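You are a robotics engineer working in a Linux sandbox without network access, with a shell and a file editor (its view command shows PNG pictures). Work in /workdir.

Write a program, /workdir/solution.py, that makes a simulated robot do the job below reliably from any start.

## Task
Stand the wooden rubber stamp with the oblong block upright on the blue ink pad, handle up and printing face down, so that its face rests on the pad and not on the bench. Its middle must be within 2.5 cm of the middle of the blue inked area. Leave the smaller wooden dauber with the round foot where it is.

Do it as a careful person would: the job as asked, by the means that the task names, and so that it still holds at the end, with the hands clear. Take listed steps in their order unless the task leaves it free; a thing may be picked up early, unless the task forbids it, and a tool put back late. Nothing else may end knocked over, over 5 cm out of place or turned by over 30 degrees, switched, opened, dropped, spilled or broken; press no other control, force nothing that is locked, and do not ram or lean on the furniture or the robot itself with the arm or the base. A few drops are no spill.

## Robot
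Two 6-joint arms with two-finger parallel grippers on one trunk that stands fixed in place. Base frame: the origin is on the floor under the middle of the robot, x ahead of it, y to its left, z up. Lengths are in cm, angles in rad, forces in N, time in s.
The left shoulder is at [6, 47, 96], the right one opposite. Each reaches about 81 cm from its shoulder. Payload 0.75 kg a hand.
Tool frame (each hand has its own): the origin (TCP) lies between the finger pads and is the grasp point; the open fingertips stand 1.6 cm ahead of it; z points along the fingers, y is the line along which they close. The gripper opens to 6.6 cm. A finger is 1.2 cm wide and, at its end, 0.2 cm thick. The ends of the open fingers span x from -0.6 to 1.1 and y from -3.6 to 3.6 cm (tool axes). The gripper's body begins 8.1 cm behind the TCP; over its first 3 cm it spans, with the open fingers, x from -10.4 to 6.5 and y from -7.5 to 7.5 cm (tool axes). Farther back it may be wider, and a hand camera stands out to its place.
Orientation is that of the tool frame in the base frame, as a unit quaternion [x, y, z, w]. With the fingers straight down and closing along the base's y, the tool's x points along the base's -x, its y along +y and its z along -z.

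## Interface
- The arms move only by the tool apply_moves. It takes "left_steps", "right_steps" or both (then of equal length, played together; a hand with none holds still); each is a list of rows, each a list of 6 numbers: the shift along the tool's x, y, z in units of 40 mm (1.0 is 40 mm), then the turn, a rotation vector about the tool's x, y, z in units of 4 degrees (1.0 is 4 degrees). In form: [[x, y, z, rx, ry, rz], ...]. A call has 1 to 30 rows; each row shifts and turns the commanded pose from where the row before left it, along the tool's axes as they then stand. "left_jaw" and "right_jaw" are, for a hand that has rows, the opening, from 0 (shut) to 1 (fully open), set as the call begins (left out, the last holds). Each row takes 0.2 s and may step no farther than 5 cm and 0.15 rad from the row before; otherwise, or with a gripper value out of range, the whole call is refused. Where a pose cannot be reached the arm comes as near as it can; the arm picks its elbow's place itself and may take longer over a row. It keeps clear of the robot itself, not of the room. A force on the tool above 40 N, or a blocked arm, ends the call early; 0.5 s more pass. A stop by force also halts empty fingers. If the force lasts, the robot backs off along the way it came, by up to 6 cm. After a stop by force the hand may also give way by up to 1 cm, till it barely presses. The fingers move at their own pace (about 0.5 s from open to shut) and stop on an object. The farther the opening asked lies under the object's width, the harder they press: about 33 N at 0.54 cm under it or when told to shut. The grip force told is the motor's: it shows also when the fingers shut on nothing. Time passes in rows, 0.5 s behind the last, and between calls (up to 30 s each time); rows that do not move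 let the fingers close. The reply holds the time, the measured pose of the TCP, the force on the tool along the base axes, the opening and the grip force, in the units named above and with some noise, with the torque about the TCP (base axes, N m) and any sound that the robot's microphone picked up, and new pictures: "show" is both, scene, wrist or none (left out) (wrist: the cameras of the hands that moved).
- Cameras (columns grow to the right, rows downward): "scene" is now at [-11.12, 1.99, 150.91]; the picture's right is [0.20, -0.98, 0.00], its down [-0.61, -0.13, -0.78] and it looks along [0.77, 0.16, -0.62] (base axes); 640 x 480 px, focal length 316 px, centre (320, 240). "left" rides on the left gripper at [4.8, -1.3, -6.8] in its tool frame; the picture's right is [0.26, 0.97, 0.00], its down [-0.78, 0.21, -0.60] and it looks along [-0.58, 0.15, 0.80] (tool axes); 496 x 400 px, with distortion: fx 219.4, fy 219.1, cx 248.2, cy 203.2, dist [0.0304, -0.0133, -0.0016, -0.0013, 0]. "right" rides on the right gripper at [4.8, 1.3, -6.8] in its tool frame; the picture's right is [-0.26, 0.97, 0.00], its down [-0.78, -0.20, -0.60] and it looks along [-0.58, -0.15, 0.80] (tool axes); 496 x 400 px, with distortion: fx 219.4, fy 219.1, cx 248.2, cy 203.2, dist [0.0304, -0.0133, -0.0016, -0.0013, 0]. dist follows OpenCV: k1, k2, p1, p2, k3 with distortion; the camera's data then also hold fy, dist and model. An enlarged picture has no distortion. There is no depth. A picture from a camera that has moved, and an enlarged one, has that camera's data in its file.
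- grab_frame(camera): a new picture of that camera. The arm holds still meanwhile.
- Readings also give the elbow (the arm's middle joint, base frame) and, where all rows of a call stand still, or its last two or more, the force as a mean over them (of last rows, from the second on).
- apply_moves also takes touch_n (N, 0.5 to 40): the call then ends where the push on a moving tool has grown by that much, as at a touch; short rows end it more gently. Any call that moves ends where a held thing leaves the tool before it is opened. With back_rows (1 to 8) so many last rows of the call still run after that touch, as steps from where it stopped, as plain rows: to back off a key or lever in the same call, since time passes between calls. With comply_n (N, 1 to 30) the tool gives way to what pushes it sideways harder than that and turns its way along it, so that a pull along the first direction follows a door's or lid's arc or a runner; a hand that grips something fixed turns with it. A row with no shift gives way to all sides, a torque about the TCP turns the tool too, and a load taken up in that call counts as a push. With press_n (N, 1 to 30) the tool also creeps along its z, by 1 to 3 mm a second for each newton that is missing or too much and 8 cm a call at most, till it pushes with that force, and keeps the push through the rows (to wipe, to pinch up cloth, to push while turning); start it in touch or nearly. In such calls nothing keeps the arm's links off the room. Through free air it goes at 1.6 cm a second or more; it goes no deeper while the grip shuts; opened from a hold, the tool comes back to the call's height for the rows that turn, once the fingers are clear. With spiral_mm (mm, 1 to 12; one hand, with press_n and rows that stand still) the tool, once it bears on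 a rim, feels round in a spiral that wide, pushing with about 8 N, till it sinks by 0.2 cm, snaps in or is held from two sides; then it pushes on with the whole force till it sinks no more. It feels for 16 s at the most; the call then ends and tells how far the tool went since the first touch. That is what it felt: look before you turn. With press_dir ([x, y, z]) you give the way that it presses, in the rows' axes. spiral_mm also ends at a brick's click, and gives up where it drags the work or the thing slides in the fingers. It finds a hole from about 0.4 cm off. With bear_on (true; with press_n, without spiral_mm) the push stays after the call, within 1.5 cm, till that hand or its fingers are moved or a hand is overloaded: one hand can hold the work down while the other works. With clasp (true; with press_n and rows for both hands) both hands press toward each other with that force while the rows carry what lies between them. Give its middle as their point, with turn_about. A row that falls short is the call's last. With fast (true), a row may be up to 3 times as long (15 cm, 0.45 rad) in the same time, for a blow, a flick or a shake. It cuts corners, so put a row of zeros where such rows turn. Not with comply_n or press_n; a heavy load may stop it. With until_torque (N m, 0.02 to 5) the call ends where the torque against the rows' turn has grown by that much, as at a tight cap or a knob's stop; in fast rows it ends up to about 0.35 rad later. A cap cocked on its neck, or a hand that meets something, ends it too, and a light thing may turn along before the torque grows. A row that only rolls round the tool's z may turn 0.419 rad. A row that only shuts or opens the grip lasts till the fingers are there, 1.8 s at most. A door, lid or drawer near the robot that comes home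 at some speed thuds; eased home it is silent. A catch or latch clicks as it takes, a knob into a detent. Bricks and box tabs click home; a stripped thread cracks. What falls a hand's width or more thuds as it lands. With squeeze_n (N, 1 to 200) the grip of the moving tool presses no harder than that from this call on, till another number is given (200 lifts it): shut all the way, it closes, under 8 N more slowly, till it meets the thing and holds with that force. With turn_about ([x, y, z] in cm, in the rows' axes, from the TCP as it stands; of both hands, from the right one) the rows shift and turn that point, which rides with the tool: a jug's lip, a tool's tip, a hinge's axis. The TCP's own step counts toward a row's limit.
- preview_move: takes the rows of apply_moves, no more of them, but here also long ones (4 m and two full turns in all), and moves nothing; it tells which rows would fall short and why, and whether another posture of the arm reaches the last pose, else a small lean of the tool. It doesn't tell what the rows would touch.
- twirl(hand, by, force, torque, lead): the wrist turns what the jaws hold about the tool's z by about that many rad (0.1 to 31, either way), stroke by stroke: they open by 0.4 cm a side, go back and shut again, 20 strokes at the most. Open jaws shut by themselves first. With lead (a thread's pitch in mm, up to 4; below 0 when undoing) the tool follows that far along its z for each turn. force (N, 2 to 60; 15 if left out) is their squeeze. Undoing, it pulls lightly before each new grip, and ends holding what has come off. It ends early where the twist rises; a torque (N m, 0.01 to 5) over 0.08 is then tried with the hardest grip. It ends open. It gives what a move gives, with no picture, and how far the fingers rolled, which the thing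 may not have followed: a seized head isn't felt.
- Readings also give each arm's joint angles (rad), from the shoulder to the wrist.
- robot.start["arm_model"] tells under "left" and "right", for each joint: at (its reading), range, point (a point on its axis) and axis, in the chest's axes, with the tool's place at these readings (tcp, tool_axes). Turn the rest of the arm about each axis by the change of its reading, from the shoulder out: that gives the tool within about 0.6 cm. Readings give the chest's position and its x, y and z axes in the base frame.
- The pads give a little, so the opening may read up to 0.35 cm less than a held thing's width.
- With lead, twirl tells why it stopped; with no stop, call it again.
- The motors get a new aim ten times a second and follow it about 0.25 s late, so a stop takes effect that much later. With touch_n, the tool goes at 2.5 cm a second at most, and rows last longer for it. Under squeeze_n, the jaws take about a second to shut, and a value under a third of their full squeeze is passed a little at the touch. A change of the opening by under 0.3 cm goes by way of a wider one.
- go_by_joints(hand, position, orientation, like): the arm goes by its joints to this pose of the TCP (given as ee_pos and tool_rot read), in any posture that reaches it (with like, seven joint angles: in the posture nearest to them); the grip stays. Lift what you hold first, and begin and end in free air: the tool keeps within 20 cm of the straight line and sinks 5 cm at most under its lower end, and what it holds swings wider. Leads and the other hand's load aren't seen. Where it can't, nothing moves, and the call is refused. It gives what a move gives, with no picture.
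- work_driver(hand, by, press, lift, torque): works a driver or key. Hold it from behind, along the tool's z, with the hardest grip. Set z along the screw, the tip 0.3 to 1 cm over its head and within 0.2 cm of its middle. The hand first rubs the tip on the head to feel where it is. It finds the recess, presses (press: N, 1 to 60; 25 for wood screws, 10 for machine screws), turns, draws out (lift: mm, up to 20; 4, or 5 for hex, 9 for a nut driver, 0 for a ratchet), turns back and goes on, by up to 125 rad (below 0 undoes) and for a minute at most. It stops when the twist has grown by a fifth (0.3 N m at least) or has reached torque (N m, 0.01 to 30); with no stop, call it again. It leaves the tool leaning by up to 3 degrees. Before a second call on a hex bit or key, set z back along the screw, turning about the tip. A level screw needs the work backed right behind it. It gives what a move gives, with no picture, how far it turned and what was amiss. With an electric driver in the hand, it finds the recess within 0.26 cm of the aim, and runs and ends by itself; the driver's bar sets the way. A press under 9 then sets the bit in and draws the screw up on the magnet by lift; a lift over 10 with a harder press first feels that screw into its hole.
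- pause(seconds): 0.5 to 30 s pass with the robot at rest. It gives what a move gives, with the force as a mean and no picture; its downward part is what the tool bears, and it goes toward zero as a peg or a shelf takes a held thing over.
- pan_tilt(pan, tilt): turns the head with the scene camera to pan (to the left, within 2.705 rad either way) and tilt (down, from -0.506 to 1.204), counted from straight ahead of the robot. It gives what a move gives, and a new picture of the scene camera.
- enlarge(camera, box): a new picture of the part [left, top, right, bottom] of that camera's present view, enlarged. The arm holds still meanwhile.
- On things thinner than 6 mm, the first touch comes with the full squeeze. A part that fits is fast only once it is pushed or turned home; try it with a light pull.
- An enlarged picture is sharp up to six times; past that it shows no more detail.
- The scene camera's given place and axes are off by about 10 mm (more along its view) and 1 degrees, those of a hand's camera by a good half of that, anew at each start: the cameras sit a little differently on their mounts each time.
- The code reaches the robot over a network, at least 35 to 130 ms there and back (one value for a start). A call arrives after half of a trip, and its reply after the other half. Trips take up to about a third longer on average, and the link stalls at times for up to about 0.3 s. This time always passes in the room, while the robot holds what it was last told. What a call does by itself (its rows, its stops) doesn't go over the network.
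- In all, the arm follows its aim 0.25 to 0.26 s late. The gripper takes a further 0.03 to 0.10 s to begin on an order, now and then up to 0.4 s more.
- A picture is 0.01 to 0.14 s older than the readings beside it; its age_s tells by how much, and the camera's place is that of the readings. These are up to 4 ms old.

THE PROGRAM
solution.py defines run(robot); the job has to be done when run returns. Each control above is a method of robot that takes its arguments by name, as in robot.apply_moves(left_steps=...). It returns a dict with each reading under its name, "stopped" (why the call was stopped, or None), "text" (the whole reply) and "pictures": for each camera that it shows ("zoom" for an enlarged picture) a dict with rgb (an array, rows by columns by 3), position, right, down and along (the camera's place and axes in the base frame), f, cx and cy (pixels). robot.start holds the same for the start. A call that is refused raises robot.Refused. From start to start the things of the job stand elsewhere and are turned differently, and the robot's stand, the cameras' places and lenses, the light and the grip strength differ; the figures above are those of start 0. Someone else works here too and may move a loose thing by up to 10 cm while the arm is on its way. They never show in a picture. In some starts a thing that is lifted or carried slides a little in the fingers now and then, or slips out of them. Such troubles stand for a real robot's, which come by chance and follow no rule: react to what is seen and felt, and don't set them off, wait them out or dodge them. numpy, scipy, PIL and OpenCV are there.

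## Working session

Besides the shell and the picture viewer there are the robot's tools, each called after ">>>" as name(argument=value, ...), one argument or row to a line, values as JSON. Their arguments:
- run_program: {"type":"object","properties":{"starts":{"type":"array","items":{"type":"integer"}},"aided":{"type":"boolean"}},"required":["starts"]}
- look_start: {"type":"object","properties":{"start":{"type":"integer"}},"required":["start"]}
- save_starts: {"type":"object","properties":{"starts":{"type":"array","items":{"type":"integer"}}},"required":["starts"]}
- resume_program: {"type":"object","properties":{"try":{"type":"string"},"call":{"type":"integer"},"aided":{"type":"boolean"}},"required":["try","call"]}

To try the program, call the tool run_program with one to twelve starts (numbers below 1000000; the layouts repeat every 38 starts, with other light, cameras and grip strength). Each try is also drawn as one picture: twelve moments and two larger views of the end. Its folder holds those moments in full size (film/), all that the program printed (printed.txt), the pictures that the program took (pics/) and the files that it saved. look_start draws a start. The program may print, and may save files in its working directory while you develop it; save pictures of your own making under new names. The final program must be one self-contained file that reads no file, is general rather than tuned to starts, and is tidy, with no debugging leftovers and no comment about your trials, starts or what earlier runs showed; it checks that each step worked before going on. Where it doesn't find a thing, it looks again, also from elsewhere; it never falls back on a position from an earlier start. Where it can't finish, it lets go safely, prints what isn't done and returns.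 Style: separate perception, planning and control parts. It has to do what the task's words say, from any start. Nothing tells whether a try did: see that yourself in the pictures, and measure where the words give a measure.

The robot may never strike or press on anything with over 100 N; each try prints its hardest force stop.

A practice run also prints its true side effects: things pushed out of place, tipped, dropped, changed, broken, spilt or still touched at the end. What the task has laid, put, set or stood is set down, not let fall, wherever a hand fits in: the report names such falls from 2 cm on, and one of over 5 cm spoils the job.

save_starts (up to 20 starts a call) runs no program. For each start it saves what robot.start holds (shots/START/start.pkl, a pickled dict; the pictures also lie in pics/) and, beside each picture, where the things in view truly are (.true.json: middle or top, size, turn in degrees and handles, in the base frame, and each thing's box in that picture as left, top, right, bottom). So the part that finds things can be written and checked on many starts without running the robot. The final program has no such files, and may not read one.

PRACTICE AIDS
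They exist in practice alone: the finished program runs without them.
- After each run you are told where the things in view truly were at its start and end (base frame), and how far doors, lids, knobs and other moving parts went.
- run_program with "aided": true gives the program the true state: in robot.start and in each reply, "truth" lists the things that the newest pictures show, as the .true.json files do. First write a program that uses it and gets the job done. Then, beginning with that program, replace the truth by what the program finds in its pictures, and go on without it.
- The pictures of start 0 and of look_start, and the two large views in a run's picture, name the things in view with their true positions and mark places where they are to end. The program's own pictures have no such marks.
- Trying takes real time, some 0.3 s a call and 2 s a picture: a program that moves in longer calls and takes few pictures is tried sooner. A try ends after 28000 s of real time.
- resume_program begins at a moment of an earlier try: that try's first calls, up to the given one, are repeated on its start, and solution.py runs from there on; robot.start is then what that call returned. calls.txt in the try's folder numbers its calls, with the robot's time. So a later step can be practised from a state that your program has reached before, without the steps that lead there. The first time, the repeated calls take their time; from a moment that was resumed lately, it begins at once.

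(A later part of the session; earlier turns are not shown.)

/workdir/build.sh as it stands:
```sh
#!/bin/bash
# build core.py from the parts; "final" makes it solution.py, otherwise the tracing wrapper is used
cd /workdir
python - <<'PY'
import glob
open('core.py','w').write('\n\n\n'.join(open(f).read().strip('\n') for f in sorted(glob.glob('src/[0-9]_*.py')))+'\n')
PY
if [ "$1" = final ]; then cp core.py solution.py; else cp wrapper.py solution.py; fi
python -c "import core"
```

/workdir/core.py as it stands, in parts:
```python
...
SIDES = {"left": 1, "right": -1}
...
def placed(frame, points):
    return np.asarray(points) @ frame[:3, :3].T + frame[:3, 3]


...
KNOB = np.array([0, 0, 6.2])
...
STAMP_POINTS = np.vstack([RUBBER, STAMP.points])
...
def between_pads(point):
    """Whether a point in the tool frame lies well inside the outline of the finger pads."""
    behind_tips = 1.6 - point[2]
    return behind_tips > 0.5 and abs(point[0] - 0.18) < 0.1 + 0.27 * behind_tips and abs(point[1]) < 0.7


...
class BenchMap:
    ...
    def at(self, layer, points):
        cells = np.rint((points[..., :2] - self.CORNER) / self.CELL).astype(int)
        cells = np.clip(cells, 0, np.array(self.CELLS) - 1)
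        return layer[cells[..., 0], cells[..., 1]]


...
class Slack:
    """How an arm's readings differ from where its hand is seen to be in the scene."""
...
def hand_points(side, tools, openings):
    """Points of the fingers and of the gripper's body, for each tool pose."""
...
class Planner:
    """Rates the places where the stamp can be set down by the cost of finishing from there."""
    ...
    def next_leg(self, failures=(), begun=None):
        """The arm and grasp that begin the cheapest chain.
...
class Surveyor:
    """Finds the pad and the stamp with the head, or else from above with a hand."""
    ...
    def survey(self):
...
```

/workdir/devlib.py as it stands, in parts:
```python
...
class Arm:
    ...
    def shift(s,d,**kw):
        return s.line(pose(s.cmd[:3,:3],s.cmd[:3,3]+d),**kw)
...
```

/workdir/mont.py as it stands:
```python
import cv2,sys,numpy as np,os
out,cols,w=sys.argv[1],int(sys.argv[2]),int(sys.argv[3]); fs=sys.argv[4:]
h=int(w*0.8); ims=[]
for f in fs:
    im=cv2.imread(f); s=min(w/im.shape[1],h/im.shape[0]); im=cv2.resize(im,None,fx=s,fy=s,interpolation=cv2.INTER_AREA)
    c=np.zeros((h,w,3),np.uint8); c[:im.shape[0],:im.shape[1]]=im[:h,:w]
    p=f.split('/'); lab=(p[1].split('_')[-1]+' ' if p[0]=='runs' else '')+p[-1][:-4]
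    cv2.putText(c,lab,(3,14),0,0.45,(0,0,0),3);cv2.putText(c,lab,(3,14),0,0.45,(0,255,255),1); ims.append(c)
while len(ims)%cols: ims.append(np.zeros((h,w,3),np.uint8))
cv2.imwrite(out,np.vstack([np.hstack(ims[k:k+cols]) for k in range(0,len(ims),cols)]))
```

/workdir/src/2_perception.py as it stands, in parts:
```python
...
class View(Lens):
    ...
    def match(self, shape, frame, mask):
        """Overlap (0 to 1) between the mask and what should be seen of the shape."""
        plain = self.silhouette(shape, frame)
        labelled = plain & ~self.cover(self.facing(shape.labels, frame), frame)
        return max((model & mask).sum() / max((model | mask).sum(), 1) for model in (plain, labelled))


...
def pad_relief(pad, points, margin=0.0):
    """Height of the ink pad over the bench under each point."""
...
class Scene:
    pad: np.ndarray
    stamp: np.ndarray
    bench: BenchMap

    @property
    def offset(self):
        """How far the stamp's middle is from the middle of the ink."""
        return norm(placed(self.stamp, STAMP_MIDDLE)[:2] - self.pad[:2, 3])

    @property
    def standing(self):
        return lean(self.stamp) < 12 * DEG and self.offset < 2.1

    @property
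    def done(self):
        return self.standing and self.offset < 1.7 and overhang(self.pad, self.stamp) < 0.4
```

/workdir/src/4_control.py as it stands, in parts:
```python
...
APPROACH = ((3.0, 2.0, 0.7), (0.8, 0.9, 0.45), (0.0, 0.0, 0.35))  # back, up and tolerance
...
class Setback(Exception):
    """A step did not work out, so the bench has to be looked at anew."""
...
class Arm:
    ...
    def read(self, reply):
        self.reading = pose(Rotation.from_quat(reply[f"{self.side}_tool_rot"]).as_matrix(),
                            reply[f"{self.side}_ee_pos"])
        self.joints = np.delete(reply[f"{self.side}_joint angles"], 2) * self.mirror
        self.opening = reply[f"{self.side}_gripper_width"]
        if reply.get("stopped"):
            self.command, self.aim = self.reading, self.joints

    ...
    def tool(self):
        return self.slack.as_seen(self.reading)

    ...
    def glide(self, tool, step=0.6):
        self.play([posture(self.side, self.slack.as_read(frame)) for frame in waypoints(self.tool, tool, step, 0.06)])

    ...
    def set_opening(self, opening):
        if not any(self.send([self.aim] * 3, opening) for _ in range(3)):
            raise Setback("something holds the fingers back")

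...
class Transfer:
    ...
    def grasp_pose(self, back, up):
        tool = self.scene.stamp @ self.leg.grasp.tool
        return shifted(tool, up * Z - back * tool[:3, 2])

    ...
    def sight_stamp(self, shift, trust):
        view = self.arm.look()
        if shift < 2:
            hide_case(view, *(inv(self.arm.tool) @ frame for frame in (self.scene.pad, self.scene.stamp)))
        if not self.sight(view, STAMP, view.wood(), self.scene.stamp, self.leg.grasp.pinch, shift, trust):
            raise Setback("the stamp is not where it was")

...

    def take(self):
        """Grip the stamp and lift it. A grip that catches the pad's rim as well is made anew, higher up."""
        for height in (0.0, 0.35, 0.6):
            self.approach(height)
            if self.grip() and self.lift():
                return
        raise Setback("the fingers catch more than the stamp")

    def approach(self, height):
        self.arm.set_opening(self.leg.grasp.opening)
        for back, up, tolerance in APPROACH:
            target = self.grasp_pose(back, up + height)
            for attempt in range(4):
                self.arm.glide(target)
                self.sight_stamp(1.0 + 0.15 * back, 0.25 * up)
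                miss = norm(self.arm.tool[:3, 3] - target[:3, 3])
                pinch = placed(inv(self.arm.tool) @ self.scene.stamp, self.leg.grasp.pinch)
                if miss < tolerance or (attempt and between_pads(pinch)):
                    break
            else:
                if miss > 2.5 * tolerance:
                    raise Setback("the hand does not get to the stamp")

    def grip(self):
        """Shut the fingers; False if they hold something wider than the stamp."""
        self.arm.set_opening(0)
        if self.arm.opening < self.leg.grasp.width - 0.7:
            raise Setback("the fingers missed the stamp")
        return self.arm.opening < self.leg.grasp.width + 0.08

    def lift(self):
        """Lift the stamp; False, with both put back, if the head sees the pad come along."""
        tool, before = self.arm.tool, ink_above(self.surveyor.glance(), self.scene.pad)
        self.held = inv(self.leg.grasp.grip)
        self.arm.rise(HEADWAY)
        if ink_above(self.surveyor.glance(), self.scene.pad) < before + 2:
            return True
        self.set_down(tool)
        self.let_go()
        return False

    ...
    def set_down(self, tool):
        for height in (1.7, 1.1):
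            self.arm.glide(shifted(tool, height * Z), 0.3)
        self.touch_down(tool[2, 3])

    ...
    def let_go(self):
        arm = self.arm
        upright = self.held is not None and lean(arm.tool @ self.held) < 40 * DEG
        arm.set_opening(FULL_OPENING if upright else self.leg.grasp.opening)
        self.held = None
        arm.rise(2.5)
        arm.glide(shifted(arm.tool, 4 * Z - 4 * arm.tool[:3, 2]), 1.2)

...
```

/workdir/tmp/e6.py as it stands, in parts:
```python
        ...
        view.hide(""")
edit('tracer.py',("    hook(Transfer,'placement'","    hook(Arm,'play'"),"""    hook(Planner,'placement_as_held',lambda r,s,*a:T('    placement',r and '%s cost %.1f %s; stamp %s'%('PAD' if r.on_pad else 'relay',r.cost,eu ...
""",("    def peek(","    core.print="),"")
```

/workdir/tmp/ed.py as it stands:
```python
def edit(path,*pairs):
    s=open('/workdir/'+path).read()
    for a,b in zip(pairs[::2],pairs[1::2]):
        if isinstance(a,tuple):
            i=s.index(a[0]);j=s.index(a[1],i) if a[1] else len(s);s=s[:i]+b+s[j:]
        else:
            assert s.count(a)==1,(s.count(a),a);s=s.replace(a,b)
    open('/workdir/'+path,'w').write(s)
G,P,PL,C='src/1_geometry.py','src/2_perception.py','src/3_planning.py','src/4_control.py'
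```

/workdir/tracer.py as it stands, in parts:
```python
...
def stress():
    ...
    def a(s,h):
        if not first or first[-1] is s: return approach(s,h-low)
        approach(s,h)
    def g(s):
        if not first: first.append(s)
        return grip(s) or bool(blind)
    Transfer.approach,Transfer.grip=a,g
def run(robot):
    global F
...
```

```bash
cd /workdir && grep -v '  err' runs/037_start215/trace.txt | sed -n 12,120p | cut -c1-150
```

```text
  mount [-0.43 -0.25  0.29]
      #12 t19.4 r rows5 p[36.18, -47.98, 110.17] F[12  1  4] w6.60/0 
  pad match 0.982 [57.19  1.34 87.18] yaw 168
  STAMP match 0.931 mid [58.31 -5.61 88.1 ] yaw 58 tilt 97 roll 2
  planner 2664 relays [1.2s]
  LEG left knob cost 1.5 (grasp 0.7) open 5.2 [56.2  -4.2  88.28] az-52 dip38 roll0 -> PAD [57.05  1.82 93.58] az-64 dip41 roll-153 [0.6s]
  -- hover
      #18 t30.3 l rows28 p[51.03, 2.14, 94.4] F[-9  9  3] w5.19/0 
    track#19 stamp match 0.927 at [-1.31 -2.2  11.94] jump [-1.08 -2.3   1.22] twist [ 0.66 -1.93 -2.31]
    slack [-0.85 -2.5  -0.26] [-2.3   0.42  0.77]
  LEG left knob cost 1.7 (grasp 0.7) open 5.2 [56.2  -4.2  88.28] az-52 dip38 roll0 -> PAD [57.05  1.82 93.58] az-64 dip41 roll-153 [0.8s]
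  -- take
  -- approach
      #20 t32.8 l rows4 p[51.04, 2.09, 94.41] F[-7  7  4] w5.19/0 
      #21 t36.4 l rows15 p[54.02, -4.58, 90.98] F[-12  12   3] w5.19/0 
    track#22 stamp match 0.949 at [ 1.17 -0.36  3.64] jump [ 0.22 -0.07 -0.65] twist [ 0.79  0.01 -0.15]
    slack [-1.28 -2.02 -0.02] [-2.49  0.65  0.5 ]
      #23 t37.9 l rows3 p[53.32, -4.34, 89.52] F[ 20 -18  -5] w5.19/0 
    track#24 stamp match 0.921 at [-0.87  0.13  3.72] jump [-0.44  0.03  0.51] twist [ 0.47 -1.53  0.24]
    slack [-0.85 -2.51 -0.05] [-3.13  0.22  0.26]
      #25 t39.7 l rows5 p[53.83, -4.94, 91.63] F[ -1   1 -10] w5.19/0 
    track#26 stamp match 0.950 at [1.82 0.21 3.86] jump [ 0.35  0.11 -0.57] twist [ 0.08  0.21 -0.46]
    slack [-1.16 -1.91  0.02] [-3.17  0.45  0.36]
      #27 t41.2 l rows3 p[53.36, -4.36, 91.57] F[ 20 -18  -5] w5.19/0 
    track#28 stamp match 0.949 at [1.26 0.24 4.43] jump [-0.04  0.01  0.01] twist [ 0.09  0.75 -0.18]
    slack [-1.11 -1.95  0.06] [-2.94  0.76  0.37]
      #29 t43.2 l rows6 p[54.91, -5.51, 89.5] F[-20  18   3] w5.19/0 
      TRUE pad [55.3, -0.7, 86.4] 166.0
    track#30 stamp match 0.921 at [ 0.68 -0.44  1.83] jump [-0.08 -0.17  0.14] twist [ 0.32 -0.85  0.14]
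    slack [-1.15 -2.18  0.04] [-3.1   0.65  0.3 ]
      #31 t44.5 l rows2 p[54.76, -5.73, 89.24] F[-18  17   4] w5.19/0 
      TRUE pad [55.3, -0.6, 86.4] 166.0
    track#32 stamp match 0.904 at [ 0.44 -0.14  1.74] jump [-0.07  0.03  0.13] twist [ 0.02 -1.18  0.23]
    slack [-1.04 -2.26  0.01] [-3.29  0.45  0.27]
      #33 t46.2 l rows4 p[55.49, -6.7, 89.17] F[-20  17   8] w5.19/0 
      TRUE stamp [56.9, -8.5, 87.2] 58.0 95 85.2
      TRUE pad [56.0, -1.5, 86.4] 166.0
    track#34 stamp match 0.921 at [ 0.33 -0.13  1.65] jump [-0.83 -0.01  0.94] twist [-0.29 -0.46  0.58]
    slack [-0.28 -3.25  0.11] [-3.29  0.45  0.27]
      #35 t47.8 l rows4 p[56.06, -7.65, 89.11] F[-18  19  11] w5.21/0 
      TRUE stamp [57.6, -9.3, 87.2] 58.0 95 85.2
      TRUE pad [56.6, -2.3, 86.4] 167.0
    track#36 stamp match 0.918 at [ 0.24 -0.1   1.68] jump [-0.69 -0.1   0.94] twist [-0.59 -0.57  0.21]
    slack [ 0.37 -4.23  0.1 ] [-3.29  0.45  0.27]
      #37 t49.5 l rows4 p[56.59, -8.57, 89.09] F[-20  21  16] w5.19/0 
      TRUE stamp [58.1, -10.1, 87.2] 59.0 95 85.2
      TRUE pad [57.1, -3.1, 86.4] 167.0
    track#38 stamp match 0.917 at [ 0.24 -0.1   1.71] jump [-0.62 -0.16  0.89] twist [-0.45 -0.91  0.09]
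    slack [ 0.91 -5.17  0.06] [-3.29  0.45  0.27]
      #39 t51.2 l rows4 p[57.18, -9.57, 89.14] F[-26  25  14] w5.21/0 
      TRUE stamp [58.8, -10.9, 87.2] 59.0 95 85.2
      TRUE pad [57.7, -3.9, 86.4] 168.0
    track#40 stamp match 0.915 at [ 0.33 -0.1   1.62] jump [-0.64 -0.16  0.8 ] twist [-0.54 -0.69 -0.16]
    slack [ 1.42 -6.07  0.1 ] [-3.29  0.45  0.27]
PRINT Starting over: the hand does not get to the stamp.
  -- break_off
  -- let_go
      #41 t53.3 l rows4 p[57.27, -9.54, 89.2] F[ 13 -14   2] w5.19/0 
      #42 t54.5 l rows6 p[57.04, -9.76, 92.1] F[-25  24   0] w5.19/0 ['stops so far: 1, the hardest at 40 N', 'stopped in row 3 (left hand): the force
      #43 ANCHOR None
      #44 t56.6 l rows2 p[56.95, -9.71, 89.94] F[ 13 -14   1] w5.19/0 ['stops so far: 2, the hardest at 40 N', 'stopped in row 2 (left hand): the forc
      #45 ANCHOR None
      TRUE stamp [58.9, -10.9, 87.2] 59.0 95 85.2
      TRUE pad [57.8, -3.9, 86.4] 168.0
      #46 t58.7 l rows3 p[57.09, -9.64, 90.56] F[-2  2 -9] w5.19/0 ['stops so far: 2, the hardest at 40 N']
      #47 t60.2 l rows4 p[57.21, -9.75, 92.38] F[ 1 -1 -6] w5.19/0 ['stops so far: 2, the hardest at 40 N']
      #48 t62.2 l rows7 p[54.96, -7.23, 98.27] F[ 23 -26  -1] w5.19/0 ['stops so far: 2, the hardest at 40 N']
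      #49 t68.8 l rows30 p[35.44, 47.91, 110.68] F[12 -1  6] w6.60/0 ['stops so far: 2, the hardest at 40 N']
      #50 t69.7 l rows1 p[35.39, 47.91, 110.65] F[11  1  6] w6.60/0 ['stops so far: 2, the hardest at 40 N']
  pad match 0.983 [59.93 -1.88 87.11] yaw 169
  STAMP match 0.929 mid [61.3  -8.86 87.99] yaw 60 tilt 97 roll 2
  planner 2703 relays [1.1s]
  LEG right block cost 4.9 (grasp 0.6) open 4.2 [ 62.54 -12.62  89.24] az49 dip57 roll-14 -> relay [ 64.36 -48.8   88.31] az60 dip60 roll-0 [0.6s]
  -- hover
      #56 t78.9 r rows22 p[58.08, -19.34, 97.6] F[-6 -3  3] w4.20/0 ['stops so far: 2, the hardest at 40 N']
    track#57 stamp match 0.865 at [-0.13  7.48 13.75] jump [1.6  2.07 1.35] twist [-2.   -1.35 -6.02]
    slack [-2.07 -1.92 -2.41] [-0.2  -1.3   5.02]
  LEG right block cost 4.9 (grasp 0.6) open 4.2 [ 62.54 -12.62  89.24] az49 dip57 roll-14 -> relay [ 64.36 -48.8   88.31] az60 dip60 roll-0 [0.7s]
  -- take
  -- approach
      #58 t81.3 r rows4 p[58.09, -19.33, 97.57] F[-6 -3  2] w4.20/0 ['stops so far: 2, the hardest at 40 N']
      #59 t84.8 r rows14 p[59.53, -15.83, 90.82] F[-17 -10   1] w4.20/0 ['stops so far: 2, the hardest at 40 N']
    track#60 stamp match 0.902 at [-1.41  6.24  5.91] jump [-0.39  0.54 -0.44] twist [ 0.42  0.6  -1.2 ]
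    slack [-2.51 -1.44 -1.76] [-0.74 -1.58  5.37]
      #61 t86.2 r rows3 p[59.15, -15.17, 90.71] F[14  6  1] w4.20/0 ['stops so far: 2, the hardest at 40 N']
    track#62 stamp match 0.892 at [-1.25  5.57  5.66] jump [0.04 0.04 0.01] twist [ 0.03  0.42 -0.65]
    slack [-2.5  -1.39 -1.73] [-1.04 -1.63  5.61]
      #63 t87.7 r rows3 p[58.8, -15.19, 90.29] F[22 10 -3] w4.20/0 ['stops so far: 2, the hardest at 40 N']
    track#64 stamp match 0.881 at [-1.64  5.21  5.32] jump [ 0.04 -0.02 -0.08] twist [0.39 0.13 0.  ]
    slack [-2.56 -1.46 -1.65] [-1.16 -1.76  5.5 ]
      #65 t89.3 r rows4 p[58.65, -15.62, 90.88] F[15  8 -4] w4.20/0 ['stops so far: 2, the hardest at 40 N']
    track#66 stamp match 0.879 at [-1.75  5.33  6.14] jump [ 0.05 -0.01  0.12] twist [-0.67 -0.18 -0.93]
    slack [-2.41 -1.41 -1.78] [-1.13 -1.72  6.08]
      #67 t91.4 r rows6 p[59.55, -14.49, 88.56] F[-16 -10   2] w4.20/0 ['stops so far: 2, the hardest at 40 N']
    track#68 stamp match 0.873 at [-1.92  5.4   3.51] jump [-0.16  0.18  0.02] twist [-0.23  1.09 -0.88]
    slack [-2.43 -1.12 -1.66] [-1.4  -1.66  6.24]
      #69 t92.6 r rows2 p[59.89, -13.98, 88.57] F[-17 -11   1] w4.20/0 ['stops so far: 2, the hardest at 40 N']
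    track#70 stamp match 0.896 at [-1.42  5.5   3.04] jump [ 0.11  0.05 -0.08] twist [-0.49  1.16 -0.31]
    slack [-2.49 -1.17 -1.63] [-1.62 -1.48  6.31]
      #71 t94.2 r rows4 p[60.04, -13.92, 87.26] F[-13  -8   4] w4.20/0 ['stops so far: 2, the hardest at 40 N']
    track#72 stamp match 0.870 at [-2.06  5.43  1.79] jump [-0.    0.03 -0.09] twist [-0.58  1.46  0.16]
    slack [-2.53 -1.17 -1.55] [-1.62 -1.48  6.31]
  -- grip
      #73 t96.1 r rows4 p[60.06, -13.87, 87.23] F[-16  -8   3] w1.58/33 ['stops so far: 2, the hardest at 40 N']
      TRUE stamp [58.9, -11.0, 87.2] 60.0 95 85.2
  -- lift
      TRUE stamp [58.9, -10.9, 87.2] 60.0 95 85.2
    INK above 0.0 (all 43)
      #75 t98.1 r rows6 p[60.42, -13.55, 90.27] F[ 8  3 -8] w1.58/33 ['stops so far: 2, the hardest at 40 N']
```

```bash
cd /workdir && cat > tmp/drift.py <<'E'
import glob,re,numpy as np
np.set_printoptions(precision=2,suppress=True,linewidth=200)
vec=lambda s:np.array([float(x) for x in s.replace(',',' ').split()])
clean=[];rows=[]
for f in sorted(glob.glob('runs/0[23]*/trace.txt')):
    L=open(f).read().split('\n');cur=None;st=pd=None;p=None
    for l in L:
        m=re.search(r'TRUE stamp \[(.*?)\]',l)
        if m: st=vec(m[1])
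        m=re.search(r'TRUE pad \[(.*?)\]',l)
        if m: pd=vec(m[1])
        m=re.search(r' p\[(.*?)\]',l)
        if m: p=vec(m[1])
        if l.startswith('  --'):
            if cur and len(cur)>1: rows.append((f[5:-10],cur))
            cur=[] if 'approach' in l else None
        m=re.match(r'    slack \[(.*?)\]',l)
        if m and cur is not None and pd is not None: cur.append((vec(m[1]),st,pd,p))
for n,c in rows:
    S,T,Pd,R=(np.array(x) for x in zip(*c))
    way=(R[-1]-R[0])[:2];way/=np.linalg.norm(way)
    ds=(S-S[0])[:,:2]@way;dt=np.linalg.norm((T-T[0])[:,:2],axis=1);dp=np.linalg.norm((Pd-Pd[0])[:,:2],axis=1)
    if dt.max()<0.15: clean.append((np.diff(ds).max(),(ds-np.minimum.accumulate(ds)).max(),np.linalg.norm((S-S[0])[:,:2],axis=1).max(),ds.max()))
    if dp.max()>0.35 or dt.max()>0.6 or ds.max()>0.8: print(n,'drift',ds[1:],'stamp %.1f pad %.1f'%(dt[-1],dp[-1]))
print(len(rows),len(clean));print(np.percentile(clean,[50,90,97,100],axis=0))
E
python tmp/drift.py
```

```text
021_start128 drift [0.82 1.26 1.37 1.03 1.07 0.95] stamp 1.0 pad 0.0
022_start145 drift [-0.22  1.08  1.52  1.62  1.74] stamp 2.0 pad 0.0
026_start215 drift [-0.14 -0.06 -0.04 -0.17 -0.59 -0.36 -0.94 -2.05] stamp 1.7 pad 1.6
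026_start215 drift [ 0.38  0.06  0.13  0.39 -0.02  0.48 -0.16] stamp 0.7 pad 0.7
026_start215 drift [0.37 0.03 0.3  0.55 0.62 0.7  0.91] stamp 0.7 pad 0.7
026_start223 drift [-0.13  0.47  0.51  0.11 -0.6 ] stamp 0.7 pad 0.7
027_start230 drift [-0.1  -0.06  0.13  0.22  0.32  0.46  0.4 ] stamp 1.2 pad 1.7
037_start133 drift [ 0.06 -0.02  0.47  0.45  0.42  0.87] stamp 0.3 pad 0.2
037_start203 drift [-0.22 -0.14 -0.28 -0.15  0.07] stamp 0.4 pad 0.4
037_start209 drift [-0.13 -0.12 -0.28 -0.27  0.3   0.9   1.66  2.22] stamp 2.0 pad 1.7
037_start215 drift [ 0.64 -0.03  0.03  0.2   0.33  1.57  2.75  3.83  4.87] stamp 4.2 pad 4.1
037_start229 drift [ 0.29 -0.09 -0.01 -0.09  0.02  0.06] stamp 0.4 pad 0.4
037_start513 drift [ 0.09 -0.02  0.26  1.47  1.74  1.84  1.64] stamp 1.6 pad 1.5
037_start513 drift [-0.23 -0.19  0.39  0.81  1.45  1.56] stamp 1.8 pad 1.5
174 154
[[0.11 0.12 0.25 0.08]
 [0.27 0.36 0.47 0.32]
 [0.39 0.52 0.67 0.43]
 [0.51 0.72 2.01 0.53]]
```

```bash
cd /workdir && python - <<'E'
import sys; sys.path.insert(0,'tmp')
from ed import *
edit(P,'''    @property
    def standing(self):''','''    @property
    def touching(self):
        """Whether the stamp is on or right beside the pad."""
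        return pad_relief(self.pad, placed(self.stamp, STAMP_POINTS), 1.0).any()

    @property
    def standing(self):''')
edit(C,('''    def take(self):''','''    def grip(self):'''),'''    def take(self):
        """Grip the stamp and lift it. Fingers that catch on the pad's rim try again higher up."""
        for height in (0.0, 0.35, 0.6):
            if self.approach(height) and self.grip() and self.lift():
                return
            self.let_go()
        raise Setback("the fingers catch on something")

    def approach(self, height):
        """Bring the open fingers round the stamp by sight; False if they push it along with the pad."""
        arm, shifts = self.arm, []
        arm.set_opening(self.leg.grasp.opening)
        for back, up, tolerance in APPROACH:
            target = self.grasp_pose(back, up + height)
            for attempt in range(4):
                arm.glide(target)
                self.sight_stamp(1.0 + 0.15 * back, 0.25 * up)
                shifts.append(arm.slack.shift[:2])
                if self.scene.touching and norm(shifts[-1] - shifts[0]) > 0.9:
                    return False
                miss = norm(arm.tool[:3, 3] - target[:3, 3])
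                pinch = placed(inv(arm.tool) @ self.scene.stamp, self.leg.grasp.pinch)
                if miss < tolerance or (attempt and between_pads(pinch)):
                    break
            else:
                if miss > 2.5 * tolerance:
                    raise Setback("the hand does not get to the stamp")
        return True

''',
'''< before + 2:
            return True
        self.set_down(tool)
        self.let_go()
''','''< before + 5:
            return True
        self.set_down(tool)
''')
s=open('tracer.py').read()
s=s.replace("""        if not first or first[-1] is s: return approach(s,h-low)
        approach(s,h)
    def g(s):
        if not first: first.append(s)
""","""        if not first: first.append(s)
        return approach(s,h-low*(first[-1] is s))
    def g(s):
""")
open('tracer.py','w').write(s)
E
./build.sh; echo "0.5 0" > stress.txt; grep -v '  err' runs/026_start215/trace.txt | sed -n 14,125p | cut -c1-130
```

```text
  STAMP match 0.925 mid [58.3  -5.6  88.09] yaw 58 tilt 97 roll 2
  planner 2664 relays [1.3s]
  LEG left knob cost 1.8 (grasp 0.9) open 4.3 [56.2  -4.24 88.28] az-47 dip42 roll0 -> PAD [57.06  1.84 93.55] az-70 dip39 roll-16
  -- hover
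      #18 t30.9 l rows28 p[50.77, 1.33, 94.79] F[-10  12   1] w4.29/0 
    track#19 stamp match 0.924 at [-1.37 -2.92 11.85] jump [-0.95 -3.02  1.22] twist [ 1.99 -1.91 -2.34]
    slack [-1.05 -2.85 -0.52] [-2.8   0.73  0.13]
  LEG left knob cost 2.0 (grasp 0.9) open 4.3 [56.2  -4.24 88.28] az-47 dip42 roll0 -> PAD [57.06  1.84 93.55] az-70 dip39 roll-16
  -- approach
      #20 t33.2 l rows4 p[50.78, 1.28, 94.82] F[-8 10  2] w4.29/0 
      #21 t37.0 l rows15 p[53.6, -5.27, 91.4] F[-18  21  -1] w4.29/0 
    track#22 stamp match 0.940 at [1.45 0.07 4.01] jump [ 0.16  0.2  -0.7 ] twist [ 2.04  3.25 -0.6 ]
    slack [-1.21 -2.27 -0.11] [-2.24  2.49 -0.46]
      #23 t38.5 l rows3 p[53.34, -4.89, 90.98] F[-9  8 -6] w4.29/0 
    track#24 stamp match 0.948 at [0.69 0.04 3.96] jump [ 0.01 -0.05 -0.15] twist [ 0.15 -1.02  0.32]
    slack [-1.34 -2.2  -0.04] [-2.57  2.09 -0.61]
      #25 t40.1 l rows4 p[53.29, -4.79, 91.1] F[ 18 -21  -4] w4.29/0 
    track#26 stamp match 0.950 at [0.69 0.08 4.13] jump [-0.07  0.07  0.03] twist [ 0.11 -0.69  0.32]
    slack [-1.26 -2.18 -0.01] [-2.77  1.79 -0.75]
      #27 t41.6 l rows3 p[53.31, -4.79, 91.97] F[ 5 -6 -7] w4.29/0 
    track#28 stamp match 0.946 at [1.43 0.09 4.74] jump [0.05 0.03 0.04] twist [ 0.13 -0.55 -0.12]
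    slack [-1.24 -2.14 -0.09] [-3.03  1.67 -0.75]
      #29 t43.6 l rows6 p[54.63, -5.99, 89.95] F[-21  22   0] w4.29/0 
    track#30 stamp match 0.958 at [ 1.22 -0.18  2.02] jump [ 0.04 -0.14 -0.02] twist [ 0.25 -0.82  0.21]
    slack [-1.38 -2.21 -0.11] [-3.16  1.54 -0.81]
      #31 t45.5 l rows5 p[54.84, -6.47, 88.84] F[-19  20   6] w4.29/0 
      TRUE pad [55.3, -0.7, 86.4] 166.0
    track#32 stamp match 0.913 at [1.25 0.16 0.42] jump [ 0.51  0.16 -0.49] twist [ 1.36 -0.65  0.91]
    slack [-1.75 -1.58 -0.17] [-3.16  1.54 -0.81]
      #33 t47.0 l rows3 p[54.57, -5.93, 88.9] F[ 22 -25  -2] w4.29/0 
      TRUE stamp [55.9, -7.1, 87.2] 58.0 95 85.2
      TRUE pad [55.0, -0.2, 86.4] 166.0
    track#34 stamp match 0.902 at [0.66 0.06 1.01] jump [-0.25  0.06  0.11] twist [0.96 0.07 0.15]
    slack [-1.53 -1.72 -0.05] [-3.16  1.54 -0.81]
      #35 t48.5 l rows3 p[54.88, -6.25, 88.77] F[-20  20   5] w4.29/0 
      TRUE stamp [56.1, -7.2, 87.2] 58.0 95 85.2
      TRUE pad [55.1, -0.2, 86.4] 166.0
      TRUE pad [55.2, -0.2, 86.4] 166.0
    track#36 stamp match 0.903 at [ 1.43  0.18 -0.09] jump [ 0.57  0.13 -0.68] twist [1.42 0.65 0.59]
    slack [-2.05 -0.99 -0.04] [-3.16  1.54 -0.81]
      #37 t50.2 l rows4 p[53.97, -5.3, 88.81] F[ 21 -22  -1] w4.29/0 
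      TRUE stamp [55.1, -6.3, 87.2] 58.0 95 85.2
      TRUE pad [54.2, 0.6, 86.4] 166.0
    track#38 stamp match 0.896 at [ 1.47  0.18 -0.28] jump [ 0.87 -0.01 -1.21] twist [1.35 1.68 0.5 ]
    slack [-3.08  0.09  0.11] [-3.16  1.54 -0.81]
PRINT Starting over: the hand does not get to the stamp.
  -- break_off
  -- let_go
      #39 t52.0 l rows4 p[53.96, -5.28, 88.82] F[ 18 -20  -2] w4.29/0 
      TRUE pad [54.2, 0.7, 86.4] 166.0
      #40 t53.7 l rows5 p[53.97, -5.17, 89.63] F[  9 -12  -6] w4.29/0 
      TRUE stamp [55.0, -6.2, 87.2] 58.0 95 85.2
      TRUE pad [54.1, 0.7, 86.4] 166.0
      #41 t55.1 l rows4 p[54.03, -5.33, 91.38] F[ 14 -15  -5] w4.29/0 
      #42 t57.4 l rows8 p[52.05, -3.2, 98.27] F[ 18 -18  -2] w4.29/0 
      #43 t63.6 l rows28 p[35.38, 47.95, 110.87] F[12  0  6] w6.60/0 
  pad match 0.981 [55.99  2.71 87.2 ] yaw 168
  STAMP match 0.928 mid [57.11 -4.25 88.08] yaw 58 tilt 97 roll 2
  planner 2616 relays [1.4s]
  LEG left knob cost 1.4 (grasp 0.9) open 4.3 [55.03 -2.9  88.3 ] az-47 dip46 roll0 -> PAD [56.03  3.23 93.53] az-87 dip35 roll-16
  -- hover
      #49 t74.3 l rows27 p[47.12, 2.7, 95.67] F[-12  12   0] w4.29/0 
    track#50 stamp match 0.916 at [-2.69 -0.34 13.87] jump [-2.41 -0.    3.06] twist [-1.06 -1.01 -0.04]
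    slack [-0.65 -2.74 -0.67] [-3.33  0.57 -0.19]
  LEG left knob cost 1.4 (grasp 0.7) open 4.3 [54.99 -2.89 88.29] az-42 dip42 roll-0 -> PAD [55.91  3.21 93.57] az-75 dip40 roll-1
  -- approach
      #51 t76.6 l rows4 p[47.14, 2.65, 95.71] F[-9 10  2] w4.29/0 
      #52 t80.8 l rows18 p[52.43, -4.0, 91.28] F[-14  18   1] w4.29/0 
    track#53 stamp match 0.956 at [1.63 0.02 3.85] jump [ 0.43 -0.   -0.98] twist [0.82 0.16 0.69]
    slack [-1.4  -2.06 -0.32] [-3.29  0.63 -0.73]
      #54 t82.3 l rows3 p[51.62, -3.53, 90.02] F[ 17 -21  -4] w4.29/0 
    track#55 stamp match 0.956 at [-0.29  0.29  3.94] jump [-0.3   0.04  0.27] twist [ 0.28 -0.64  1.08]
    slack [-1.08 -2.27 -0.31] [-3.29  0.18 -1.19]
      #56 t84.1 l rows5 p[52.26, -3.71, 92.08] F[-2  1 -8] w4.29/0 
    track#57 stamp match 0.949 at [2.01 0.02 4.6 ] jump [ 0.21  0.01 -0.27] twist [-0.    0.21 -0.19]
    slack [-1.32 -2.05 -0.28] [-3.28  0.31 -1.13]
      #58 t86.2 l rows6 p[53.29, -4.77, 89.69] F[-14  16   2] w4.29/0 
    track#59 stamp match 0.965 at [1.13 0.04 1.96] jump [-0.08 -0.08  0.05] twist [ 0.18 -0.52  0.33]
    slack [-1.31 -2.16 -0.26] [-3.33  0.2  -1.21]
      #60 t87.8 l rows4 p[53.72, -5.14, 88.79] F[-17  17   7] w4.29/0 
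      TRUE stamp [55.2, -6.4, 87.2] 58.0 95 85.2
      TRUE pad [54.3, 0.6, 86.4] 166.0
    track#61 stamp match 0.927 at [0.99 0.1  1.41] jump [0.15 0.06 0.47] twist [-0.26 -4.    1.32]
    slack [-1.08 -2.28 -0.69] [-3.33  0.2  -1.21]
      #62 t89.5 l rows4 p[54.08, -5.34, 88.76] F[-15  15   9] w4.27/0 
      TRUE stamp [55.6, -6.6, 87.2] 58.0 95 85.2
      TRUE pad [54.7, 0.4, 86.4] 166.0
    track#63 stamp match 0.905 at [1.27 0.12 0.52] jump [ 0.03  0.12 -0.55] twist [ 0.23 -2.58  0.73]
    slack [-1.32 -1.9  -0.35] [-3.33  0.2  -1.21]
      #64 t91.0 l rows3 p[53.92, -4.77, 88.89] F[ 18 -22  -1] w4.29/0 
      TRUE stamp [55.3, -6.0, 87.2] 58.0 95 85.2
      TRUE pad [54.5, 0.9, 86.4] 167.0
    track#65 stamp match 0.921 at [0.92 0.07 1.48] jump [-0.12  0.23  0.49] twist [-0.66 -3.48  0.74]
    slack [-0.82 -2.03 -0.58] [-3.33  0.2  -1.21]
      #66 t92.7 l rows4 p[54.14, -5.06, 88.72] F[-16  18  13] w4.29/0 
      TRUE stamp [55.6, -6.3, 87.2] 58.0 95 85.2
      TRUE pad [54.8, 0.7, 86.4] 166.0
      TRUE stamp [55.7, -6.3, 87.2] 58.0 95 85.2
    track#67 stamp match 0.903 at [1.27 0.12 0.46] jump [ 0.25  0.02 -0.64] twist [ 0.29 -2.28  0.88]
    slack [-1.29 -1.57 -0.34] [-3.33  0.2  -1.21]
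PRINT Starting over: the hand does not get to the stamp.
  -- break_off
  -- let_go
      #68 t94.4 l rows4 p[54.16, -5.08, 88.72] F[-15  14  14] w4.29/0 
      #69 t96.2 l rows6 p[54.39, -5.03, 90.17] F[ 22 -23  -3] w4.29/0 
      TRUE stamp [55.7, -6.2, 87.2] 58.0 95 85.2
      TRUE pad [54.9, 0.8, 86.4] 166.0
      #70 t97.7 l rows4 p[54.41, -5.03, 90.98] F[ 14 -13  -7] w4.29/0 
      #71 t99.9 l rows8 p[52.26, -3.05, 98.19] F[ 16 -20  -3] w4.29/0 
      #72 t106.1 l rows28 p[35.55, 48.19, 111.04] F[12  0  6] w6.60/0 
  pad match 0.982 [56.72  2.8  87.18] yaw 168
  STAMP match 0.933 mid [57.82 -4.17 88.07] yaw 58 tilt 97 roll 2
```

>>> run_program(
  starts=[513,209,215,25,203,223,171,57],
  aided=true,
)

```text
start 513: the program ran to its end; ended at 177 s after 115 calls; force stops 0; side effects: none; picture: runs/038_start513/film.png
truly, at the start (base frame, cm): rubber stamp middle [61.8, -1.7, 86.8], turned 4.0 degrees; ink pad top [56.3, 1.8, 86.4], turned -87.0 degrees; ink pad middle [59.9, 2.0, 85.8], turned -87.0 degrees
truly, at the end (base frame, cm): rubber stamp middle [56.0, 1.4, 90.3], turned -70.0 degrees; ink pad top [56.6, 1.6, 86.4], turned -86.0 degrees; surface plate middle [63.0, -22.3, 86.5], turned -90.0 degrees
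truly, parts that move: vice jaw slides from 0 (shut) to 80 (open) mm: -0 at the start, -0 to -0 on the way, -0 at the end; vice screw bar turns from 0 (shut) to 200 (open) degrees: -0 at the start, -0 to -0 on the way, -0 at the end
Done: the stamp stands on the pad, 0.5 cm from the middle of the ink.

start 209: the program ran to its end; ended at 174 s after 108 calls; force stops 0; side effects: none; picture: runs/038_start209/film.png
truly, at the start (base frame, cm): rubber stamp middle [61.8, -1.7, 86.8], turned 4.0 degrees; ink pad top [56.3, 1.8, 86.4], turned -87.0 degrees; ink pad middle [59.9, 2.0, 85.8], turned -87.0 degrees
truly, at the end (base frame, cm): rubber stamp middle [55.9, 1.2, 90.3], turned -70.0 degrees; ink pad top [56.2, 1.6, 86.4], turned -86.0 degrees; surface plate middle [63.0, -22.3, 86.5], turned -90.0 degrees
truly, parts that move: vice jaw slides from 0 (shut) to 80 (open) mm: -0 at the start, -0 to -0 on the way, -0 at the end; vice screw bar turns from 0 (shut) to 200 (open) degrees: -0 at the start, -0 to -0 on the way, -0 at the end
Done: the stamp stands on the pad, 0.4 cm from the middle of the ink.

start 215: the program ran to its end; ended at 254 s after 187 calls; force stops 0; side effects: none; picture: runs/038_start215/film.png
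truly, at the start (base frame, cm): rubber stamp middle [56.2, -7.6, 87.2], turned 58.0 degrees; ink pad top [55.2, -0.6, 86.4], turned 166.0 degrees; ink pad middle [54.4, -4.1, 85.8], turned 166.0 degrees; surface plate middle [58.9, -26.0, 86.5], turned -90.0 degrees
truly, at the end (base frame, cm): rubber stamp middle [57.1, -2.5, 90.3], turned -29.0 degrees; ink pad top [57.2, -2.4, 86.4], turned 167.0 degrees; surface plate middle [58.9, -26.0, 86.5], turned -90.0 degrees
truly, parts that move: vice jaw slides from 0 (shut) to 80 (open) mm: -0 at the start, -0 to -0 on the way, -0 at the end; vice screw bar turns from 0 (shut) to 200 (open) degrees: -0 at the start, -0 to -0 on the way, -0 at the end
Starting over: the fingers catch on something.
Done: the stamp stands on the pad, 0.3 cm from the middle of the ink.

start 25: the program ran to its end; ended at 302 s after 228 calls; force stops 3, the hardest at 40 N; side effects: none; picture: runs/038_start25/film.png
truly, at the start (base frame, cm): rubber stamp middle [56.2, -7.6, 87.2], turned 58.0 degrees; ink pad top [55.2, -0.6, 86.4], turned 166.0 degrees; ink pad middle [54.4, -4.1, 85.8], turned 166.0 degrees; surface plate middle [58.9, -26.0, 86.5], turned -90.0 degrees
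truly, at the end (base frame, cm): rubber stamp middle [60.1, -3.7, 90.3], turned 151.0 degrees; ink pad top [59.5, -2.5, 86.4], turned 168.0 degrees; surface plate middle [58.9, -26.0, 86.5], turned -90.0 degrees
truly, parts that move: vice jaw slides from 0 (shut) to 80 (open) mm: -0 at the start, -0 to -0 on the way, -0 at the end; vice screw bar turns from 0 (shut) to 200 (open) degrees: -0 at the start, -0 to -0 on the way, -0 at the end
Starting over: the fingers catch on something.
Starting over: stopped in row 6 (left hand): the held thing left the tool; the commanded pose is now the measured one.
Done: the stamp stands on the pad, 1.6 cm from the middle of the ink.

start 203: the program ran to its end; ended at 176 s after 128 calls; force stops 3, the hardest at 40 N; side effects: none; picture: runs/038_start203/film.png
truly, at the start (base frame, cm): rubber stamp middle [67.0, -5.0, 86.8], turned 1.0 degrees; ink pad top [59.8, -2.4, 86.4], turned -77.0 degrees
truly, at the end (base frame, cm): rubber stamp middle [58.5, -1.0, 90.3], turned -62.0 degrees; ink pad top [59.7, -1.4, 86.4], turned -78.0 degrees
truly, parts that move: vice jaw slides from 0 (shut) to 80 (open) mm: -0 at the start, -0 to -0 on the way, -0 at the end; vice screw bar turns from 0 (shut) to 200 (open) degrees: -0 at the start, -0 to -0 on the way, -0 at the end
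Done: the stamp stands on the pad, 1.1 cm from the middle of the ink.

start 223: the program ran to its end; ended at 92 s after 67 calls; force stops 0; side effects: none; picture: runs/038_start223/film.png
truly, at the start (base frame, cm): rubber stamp middle [55.5, 12.3, 87.1], turned 29.0 degrees; ink pad top [61.6, 17.2, 86.4], turned 127.0 degrees; surface plate middle [58.6, -6.0, 86.5], turned -90.0 degrees; ink pad middle [58.7, 15.0, 85.8], turned 127.0 degrees
truly, at the end (base frame, cm): rubber stamp middle [61.4, 17.3, 90.3], turned -68.0 degrees; ink pad top [61.4, 17.1, 86.4], turned 127.0 degrees
Done: the stamp stands on the pad, 0.3 cm from the middle of the ink.

start 171: the program ran to its end; ended at 181 s after 117 calls; force stops 0; side effects: none; picture: runs/038_start171/film.png
truly, at the start (base frame, cm): rubber stamp middle [61.8, -1.7, 86.8], turned 4.0 degrees; ink pad top [56.3, 1.8, 86.4], turned -87.0 degrees; ink pad middle [59.9, 2.0, 85.8], turned -87.0 degrees; surface plate middle [63.0, -22.3, 86.5], turned -90.0 degrees
truly, at the end (base frame, cm): rubber stamp middle [55.9, 0.6, 90.3], turned -68.0 degrees; ink pad top [56.6, 1.0, 86.4], turned -84.0 degrees; surface plate middle [63.0, -22.3, 86.5], turned -90.0 degrees
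truly, parts that move: vice jaw slides from 0 (shut) to 80 (open) mm: -0 at the start, -0 to -0 on the way, -0 at the end; vice screw bar turns from 0 (shut) to 200 (open) degrees: -0 at the start, -0 to -0 on the way, -0 at the end
Done: the stamp stands on the pad, 0.5 cm from the middle of the ink.

start 57: the program ran to its end; ended at 211 s after 142 calls; force stops 2, the hardest at 40 N; side effects: none; picture: runs/038_start57/film.png
truly, at the start (base frame, cm): rubber stamp middle [61.8, -1.7, 86.8], turned 4.0 degrees; ink pad top [56.3, 1.8, 86.4], turned -87.0 degrees; ink pad middle [59.9, 2.0, 85.8], turned -87.0 degrees
truly, at the end (base frame, cm): rubber stamp middle [57.0, 0.2, 90.3], turned -64.0 degrees; ink pad top [57.9, 0.5, 86.4], turned -81.0 degrees; surface plate middle [63.0, -22.3, 86.5], turned -90.0 degrees
truly, parts that move: vice jaw slides from 0 (shut) to 80 (open) mm: -0 at the start, -0 to -0 on the way, -0 at the end; vice screw bar turns from 0 (shut) to 200 (open) degrees: -0 at the start, -0 to -0 on the way, -0 at the end
Done: the stamp stands on the pad, 0.7 cm from the middle of the ink.
```

```bash
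cd /workdir && ls runs/026_start215/pics | grep png | head -24 | tr '\n' ' '; cd runs/026_start215 && python /workdir/mont.py /workdir/tmp/m215.png 3 600 $(ls pics/*zoom.png | sed -n 4p) ov_019.jpg ov_030.jpg ov_032.jpg ov_034.jpg ov_036.jpg; cd /workdir; cat > tmp/top215.py <<'E'
import sys,pickle,numpy as np,cv2
sys.path[:0]=['/workdir']
import core,tracer
from core import *
class Fake:
    def __init__(s,log): s.it=iter([r for n,k,r in log if n in('pan_tilt','enlarge')])
    def pan_tilt(s,**k): return next(s.it)
    enlarge=pan_tilt
log=pickle.load(open('runs/026_start215/log.pkl','rb'))
scene=Surveyor(Fake(log),{}).survey();p=Planner(scene,{s:Slack() for s in SIDES});l=p.next_leg()
tool=scene.stamp@l.grasp.tool;print(l.side,l.cost,l.grasp.opening,tracer.eul(tool))
f,b=hand_points(l.side,tool,l.grasp.opening)
print('knob in pad',placed(inv(scene.pad)@scene.stamp,KNOB))
for q in f: print(placed(inv(tool),q),placed(inv(scene.pad),q),'%.2f'%(q[2]-scene.bench.at(scene.bench.heights,q)))
E
python tmp/top215.py | awk 'NR<3 || $NF<2.5'
```

```text
000_left.png 000_right.png 000_scene.png 004_left.png 006_left.png 011_right.png 014_right.png 016_scene.png 017_zoom.png 018_zoom.png 019_zoom.png 020_zoom.png 023_left.png 027_left.png 029_left.png 031_left.png 033_left.png 036_left.png 038_left.png 040_left.png 042_left.png 045_left.png 053_scene.png 054_zoom.png left 1.7161816132254044 4.3 [56.2  -4.24 88.28] az-47 dip42 roll0
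knob in pad [-0.4   5.79  0.61]
[-0.28  2.15  1.6 ] [-2.56  4.66  0.23] 1.18
[-0.28  2.31  1.6 ] [-2.65  4.53  0.23] 1.18
[0.72 2.15 1.6 ] [-2.    4.29 -0.52] 0.43
[0.72 2.31 1.6 ] [-2.09  4.15 -0.52] 0.43
[ 1.36  2.42 -1.4 ] [0.03 2.56 1.02] 1.02
[ 1.36  3.53 -1.4 ] [-0.6   1.64  1.02] 1.02
[ 1.8   2.55 -3.2 ] [1.3  1.52 1.89] 1.89
[ 1.8   4.25 -3.2 ] [0.34 0.12 1.89] 1.89
[ 3.    2.55 -4.3 ] [2.64 0.61 1.74] 1.74
[ 3.    4.55 -4.3 ] [ 1.51 -1.04  1.74] 1.74
[-0.28 -2.15  1.6 ] [-0.12  8.21  0.23] 1.18
[-0.28 -2.31  1.6 ] [-0.03  8.34  0.23] 1.18
[ 0.72 -2.15  1.6 ] [ 0.43  7.83 -0.52] 0.43
[ 0.72 -2.31  1.6 ] [ 0.52  7.96 -0.52] 0.43
[ 1.36 -2.42 -1.4 ] [2.78 6.54 1.02] 1.97
[ 1.36 -3.53 -1.4 ] [3.4  7.46 1.02] 1.97
```

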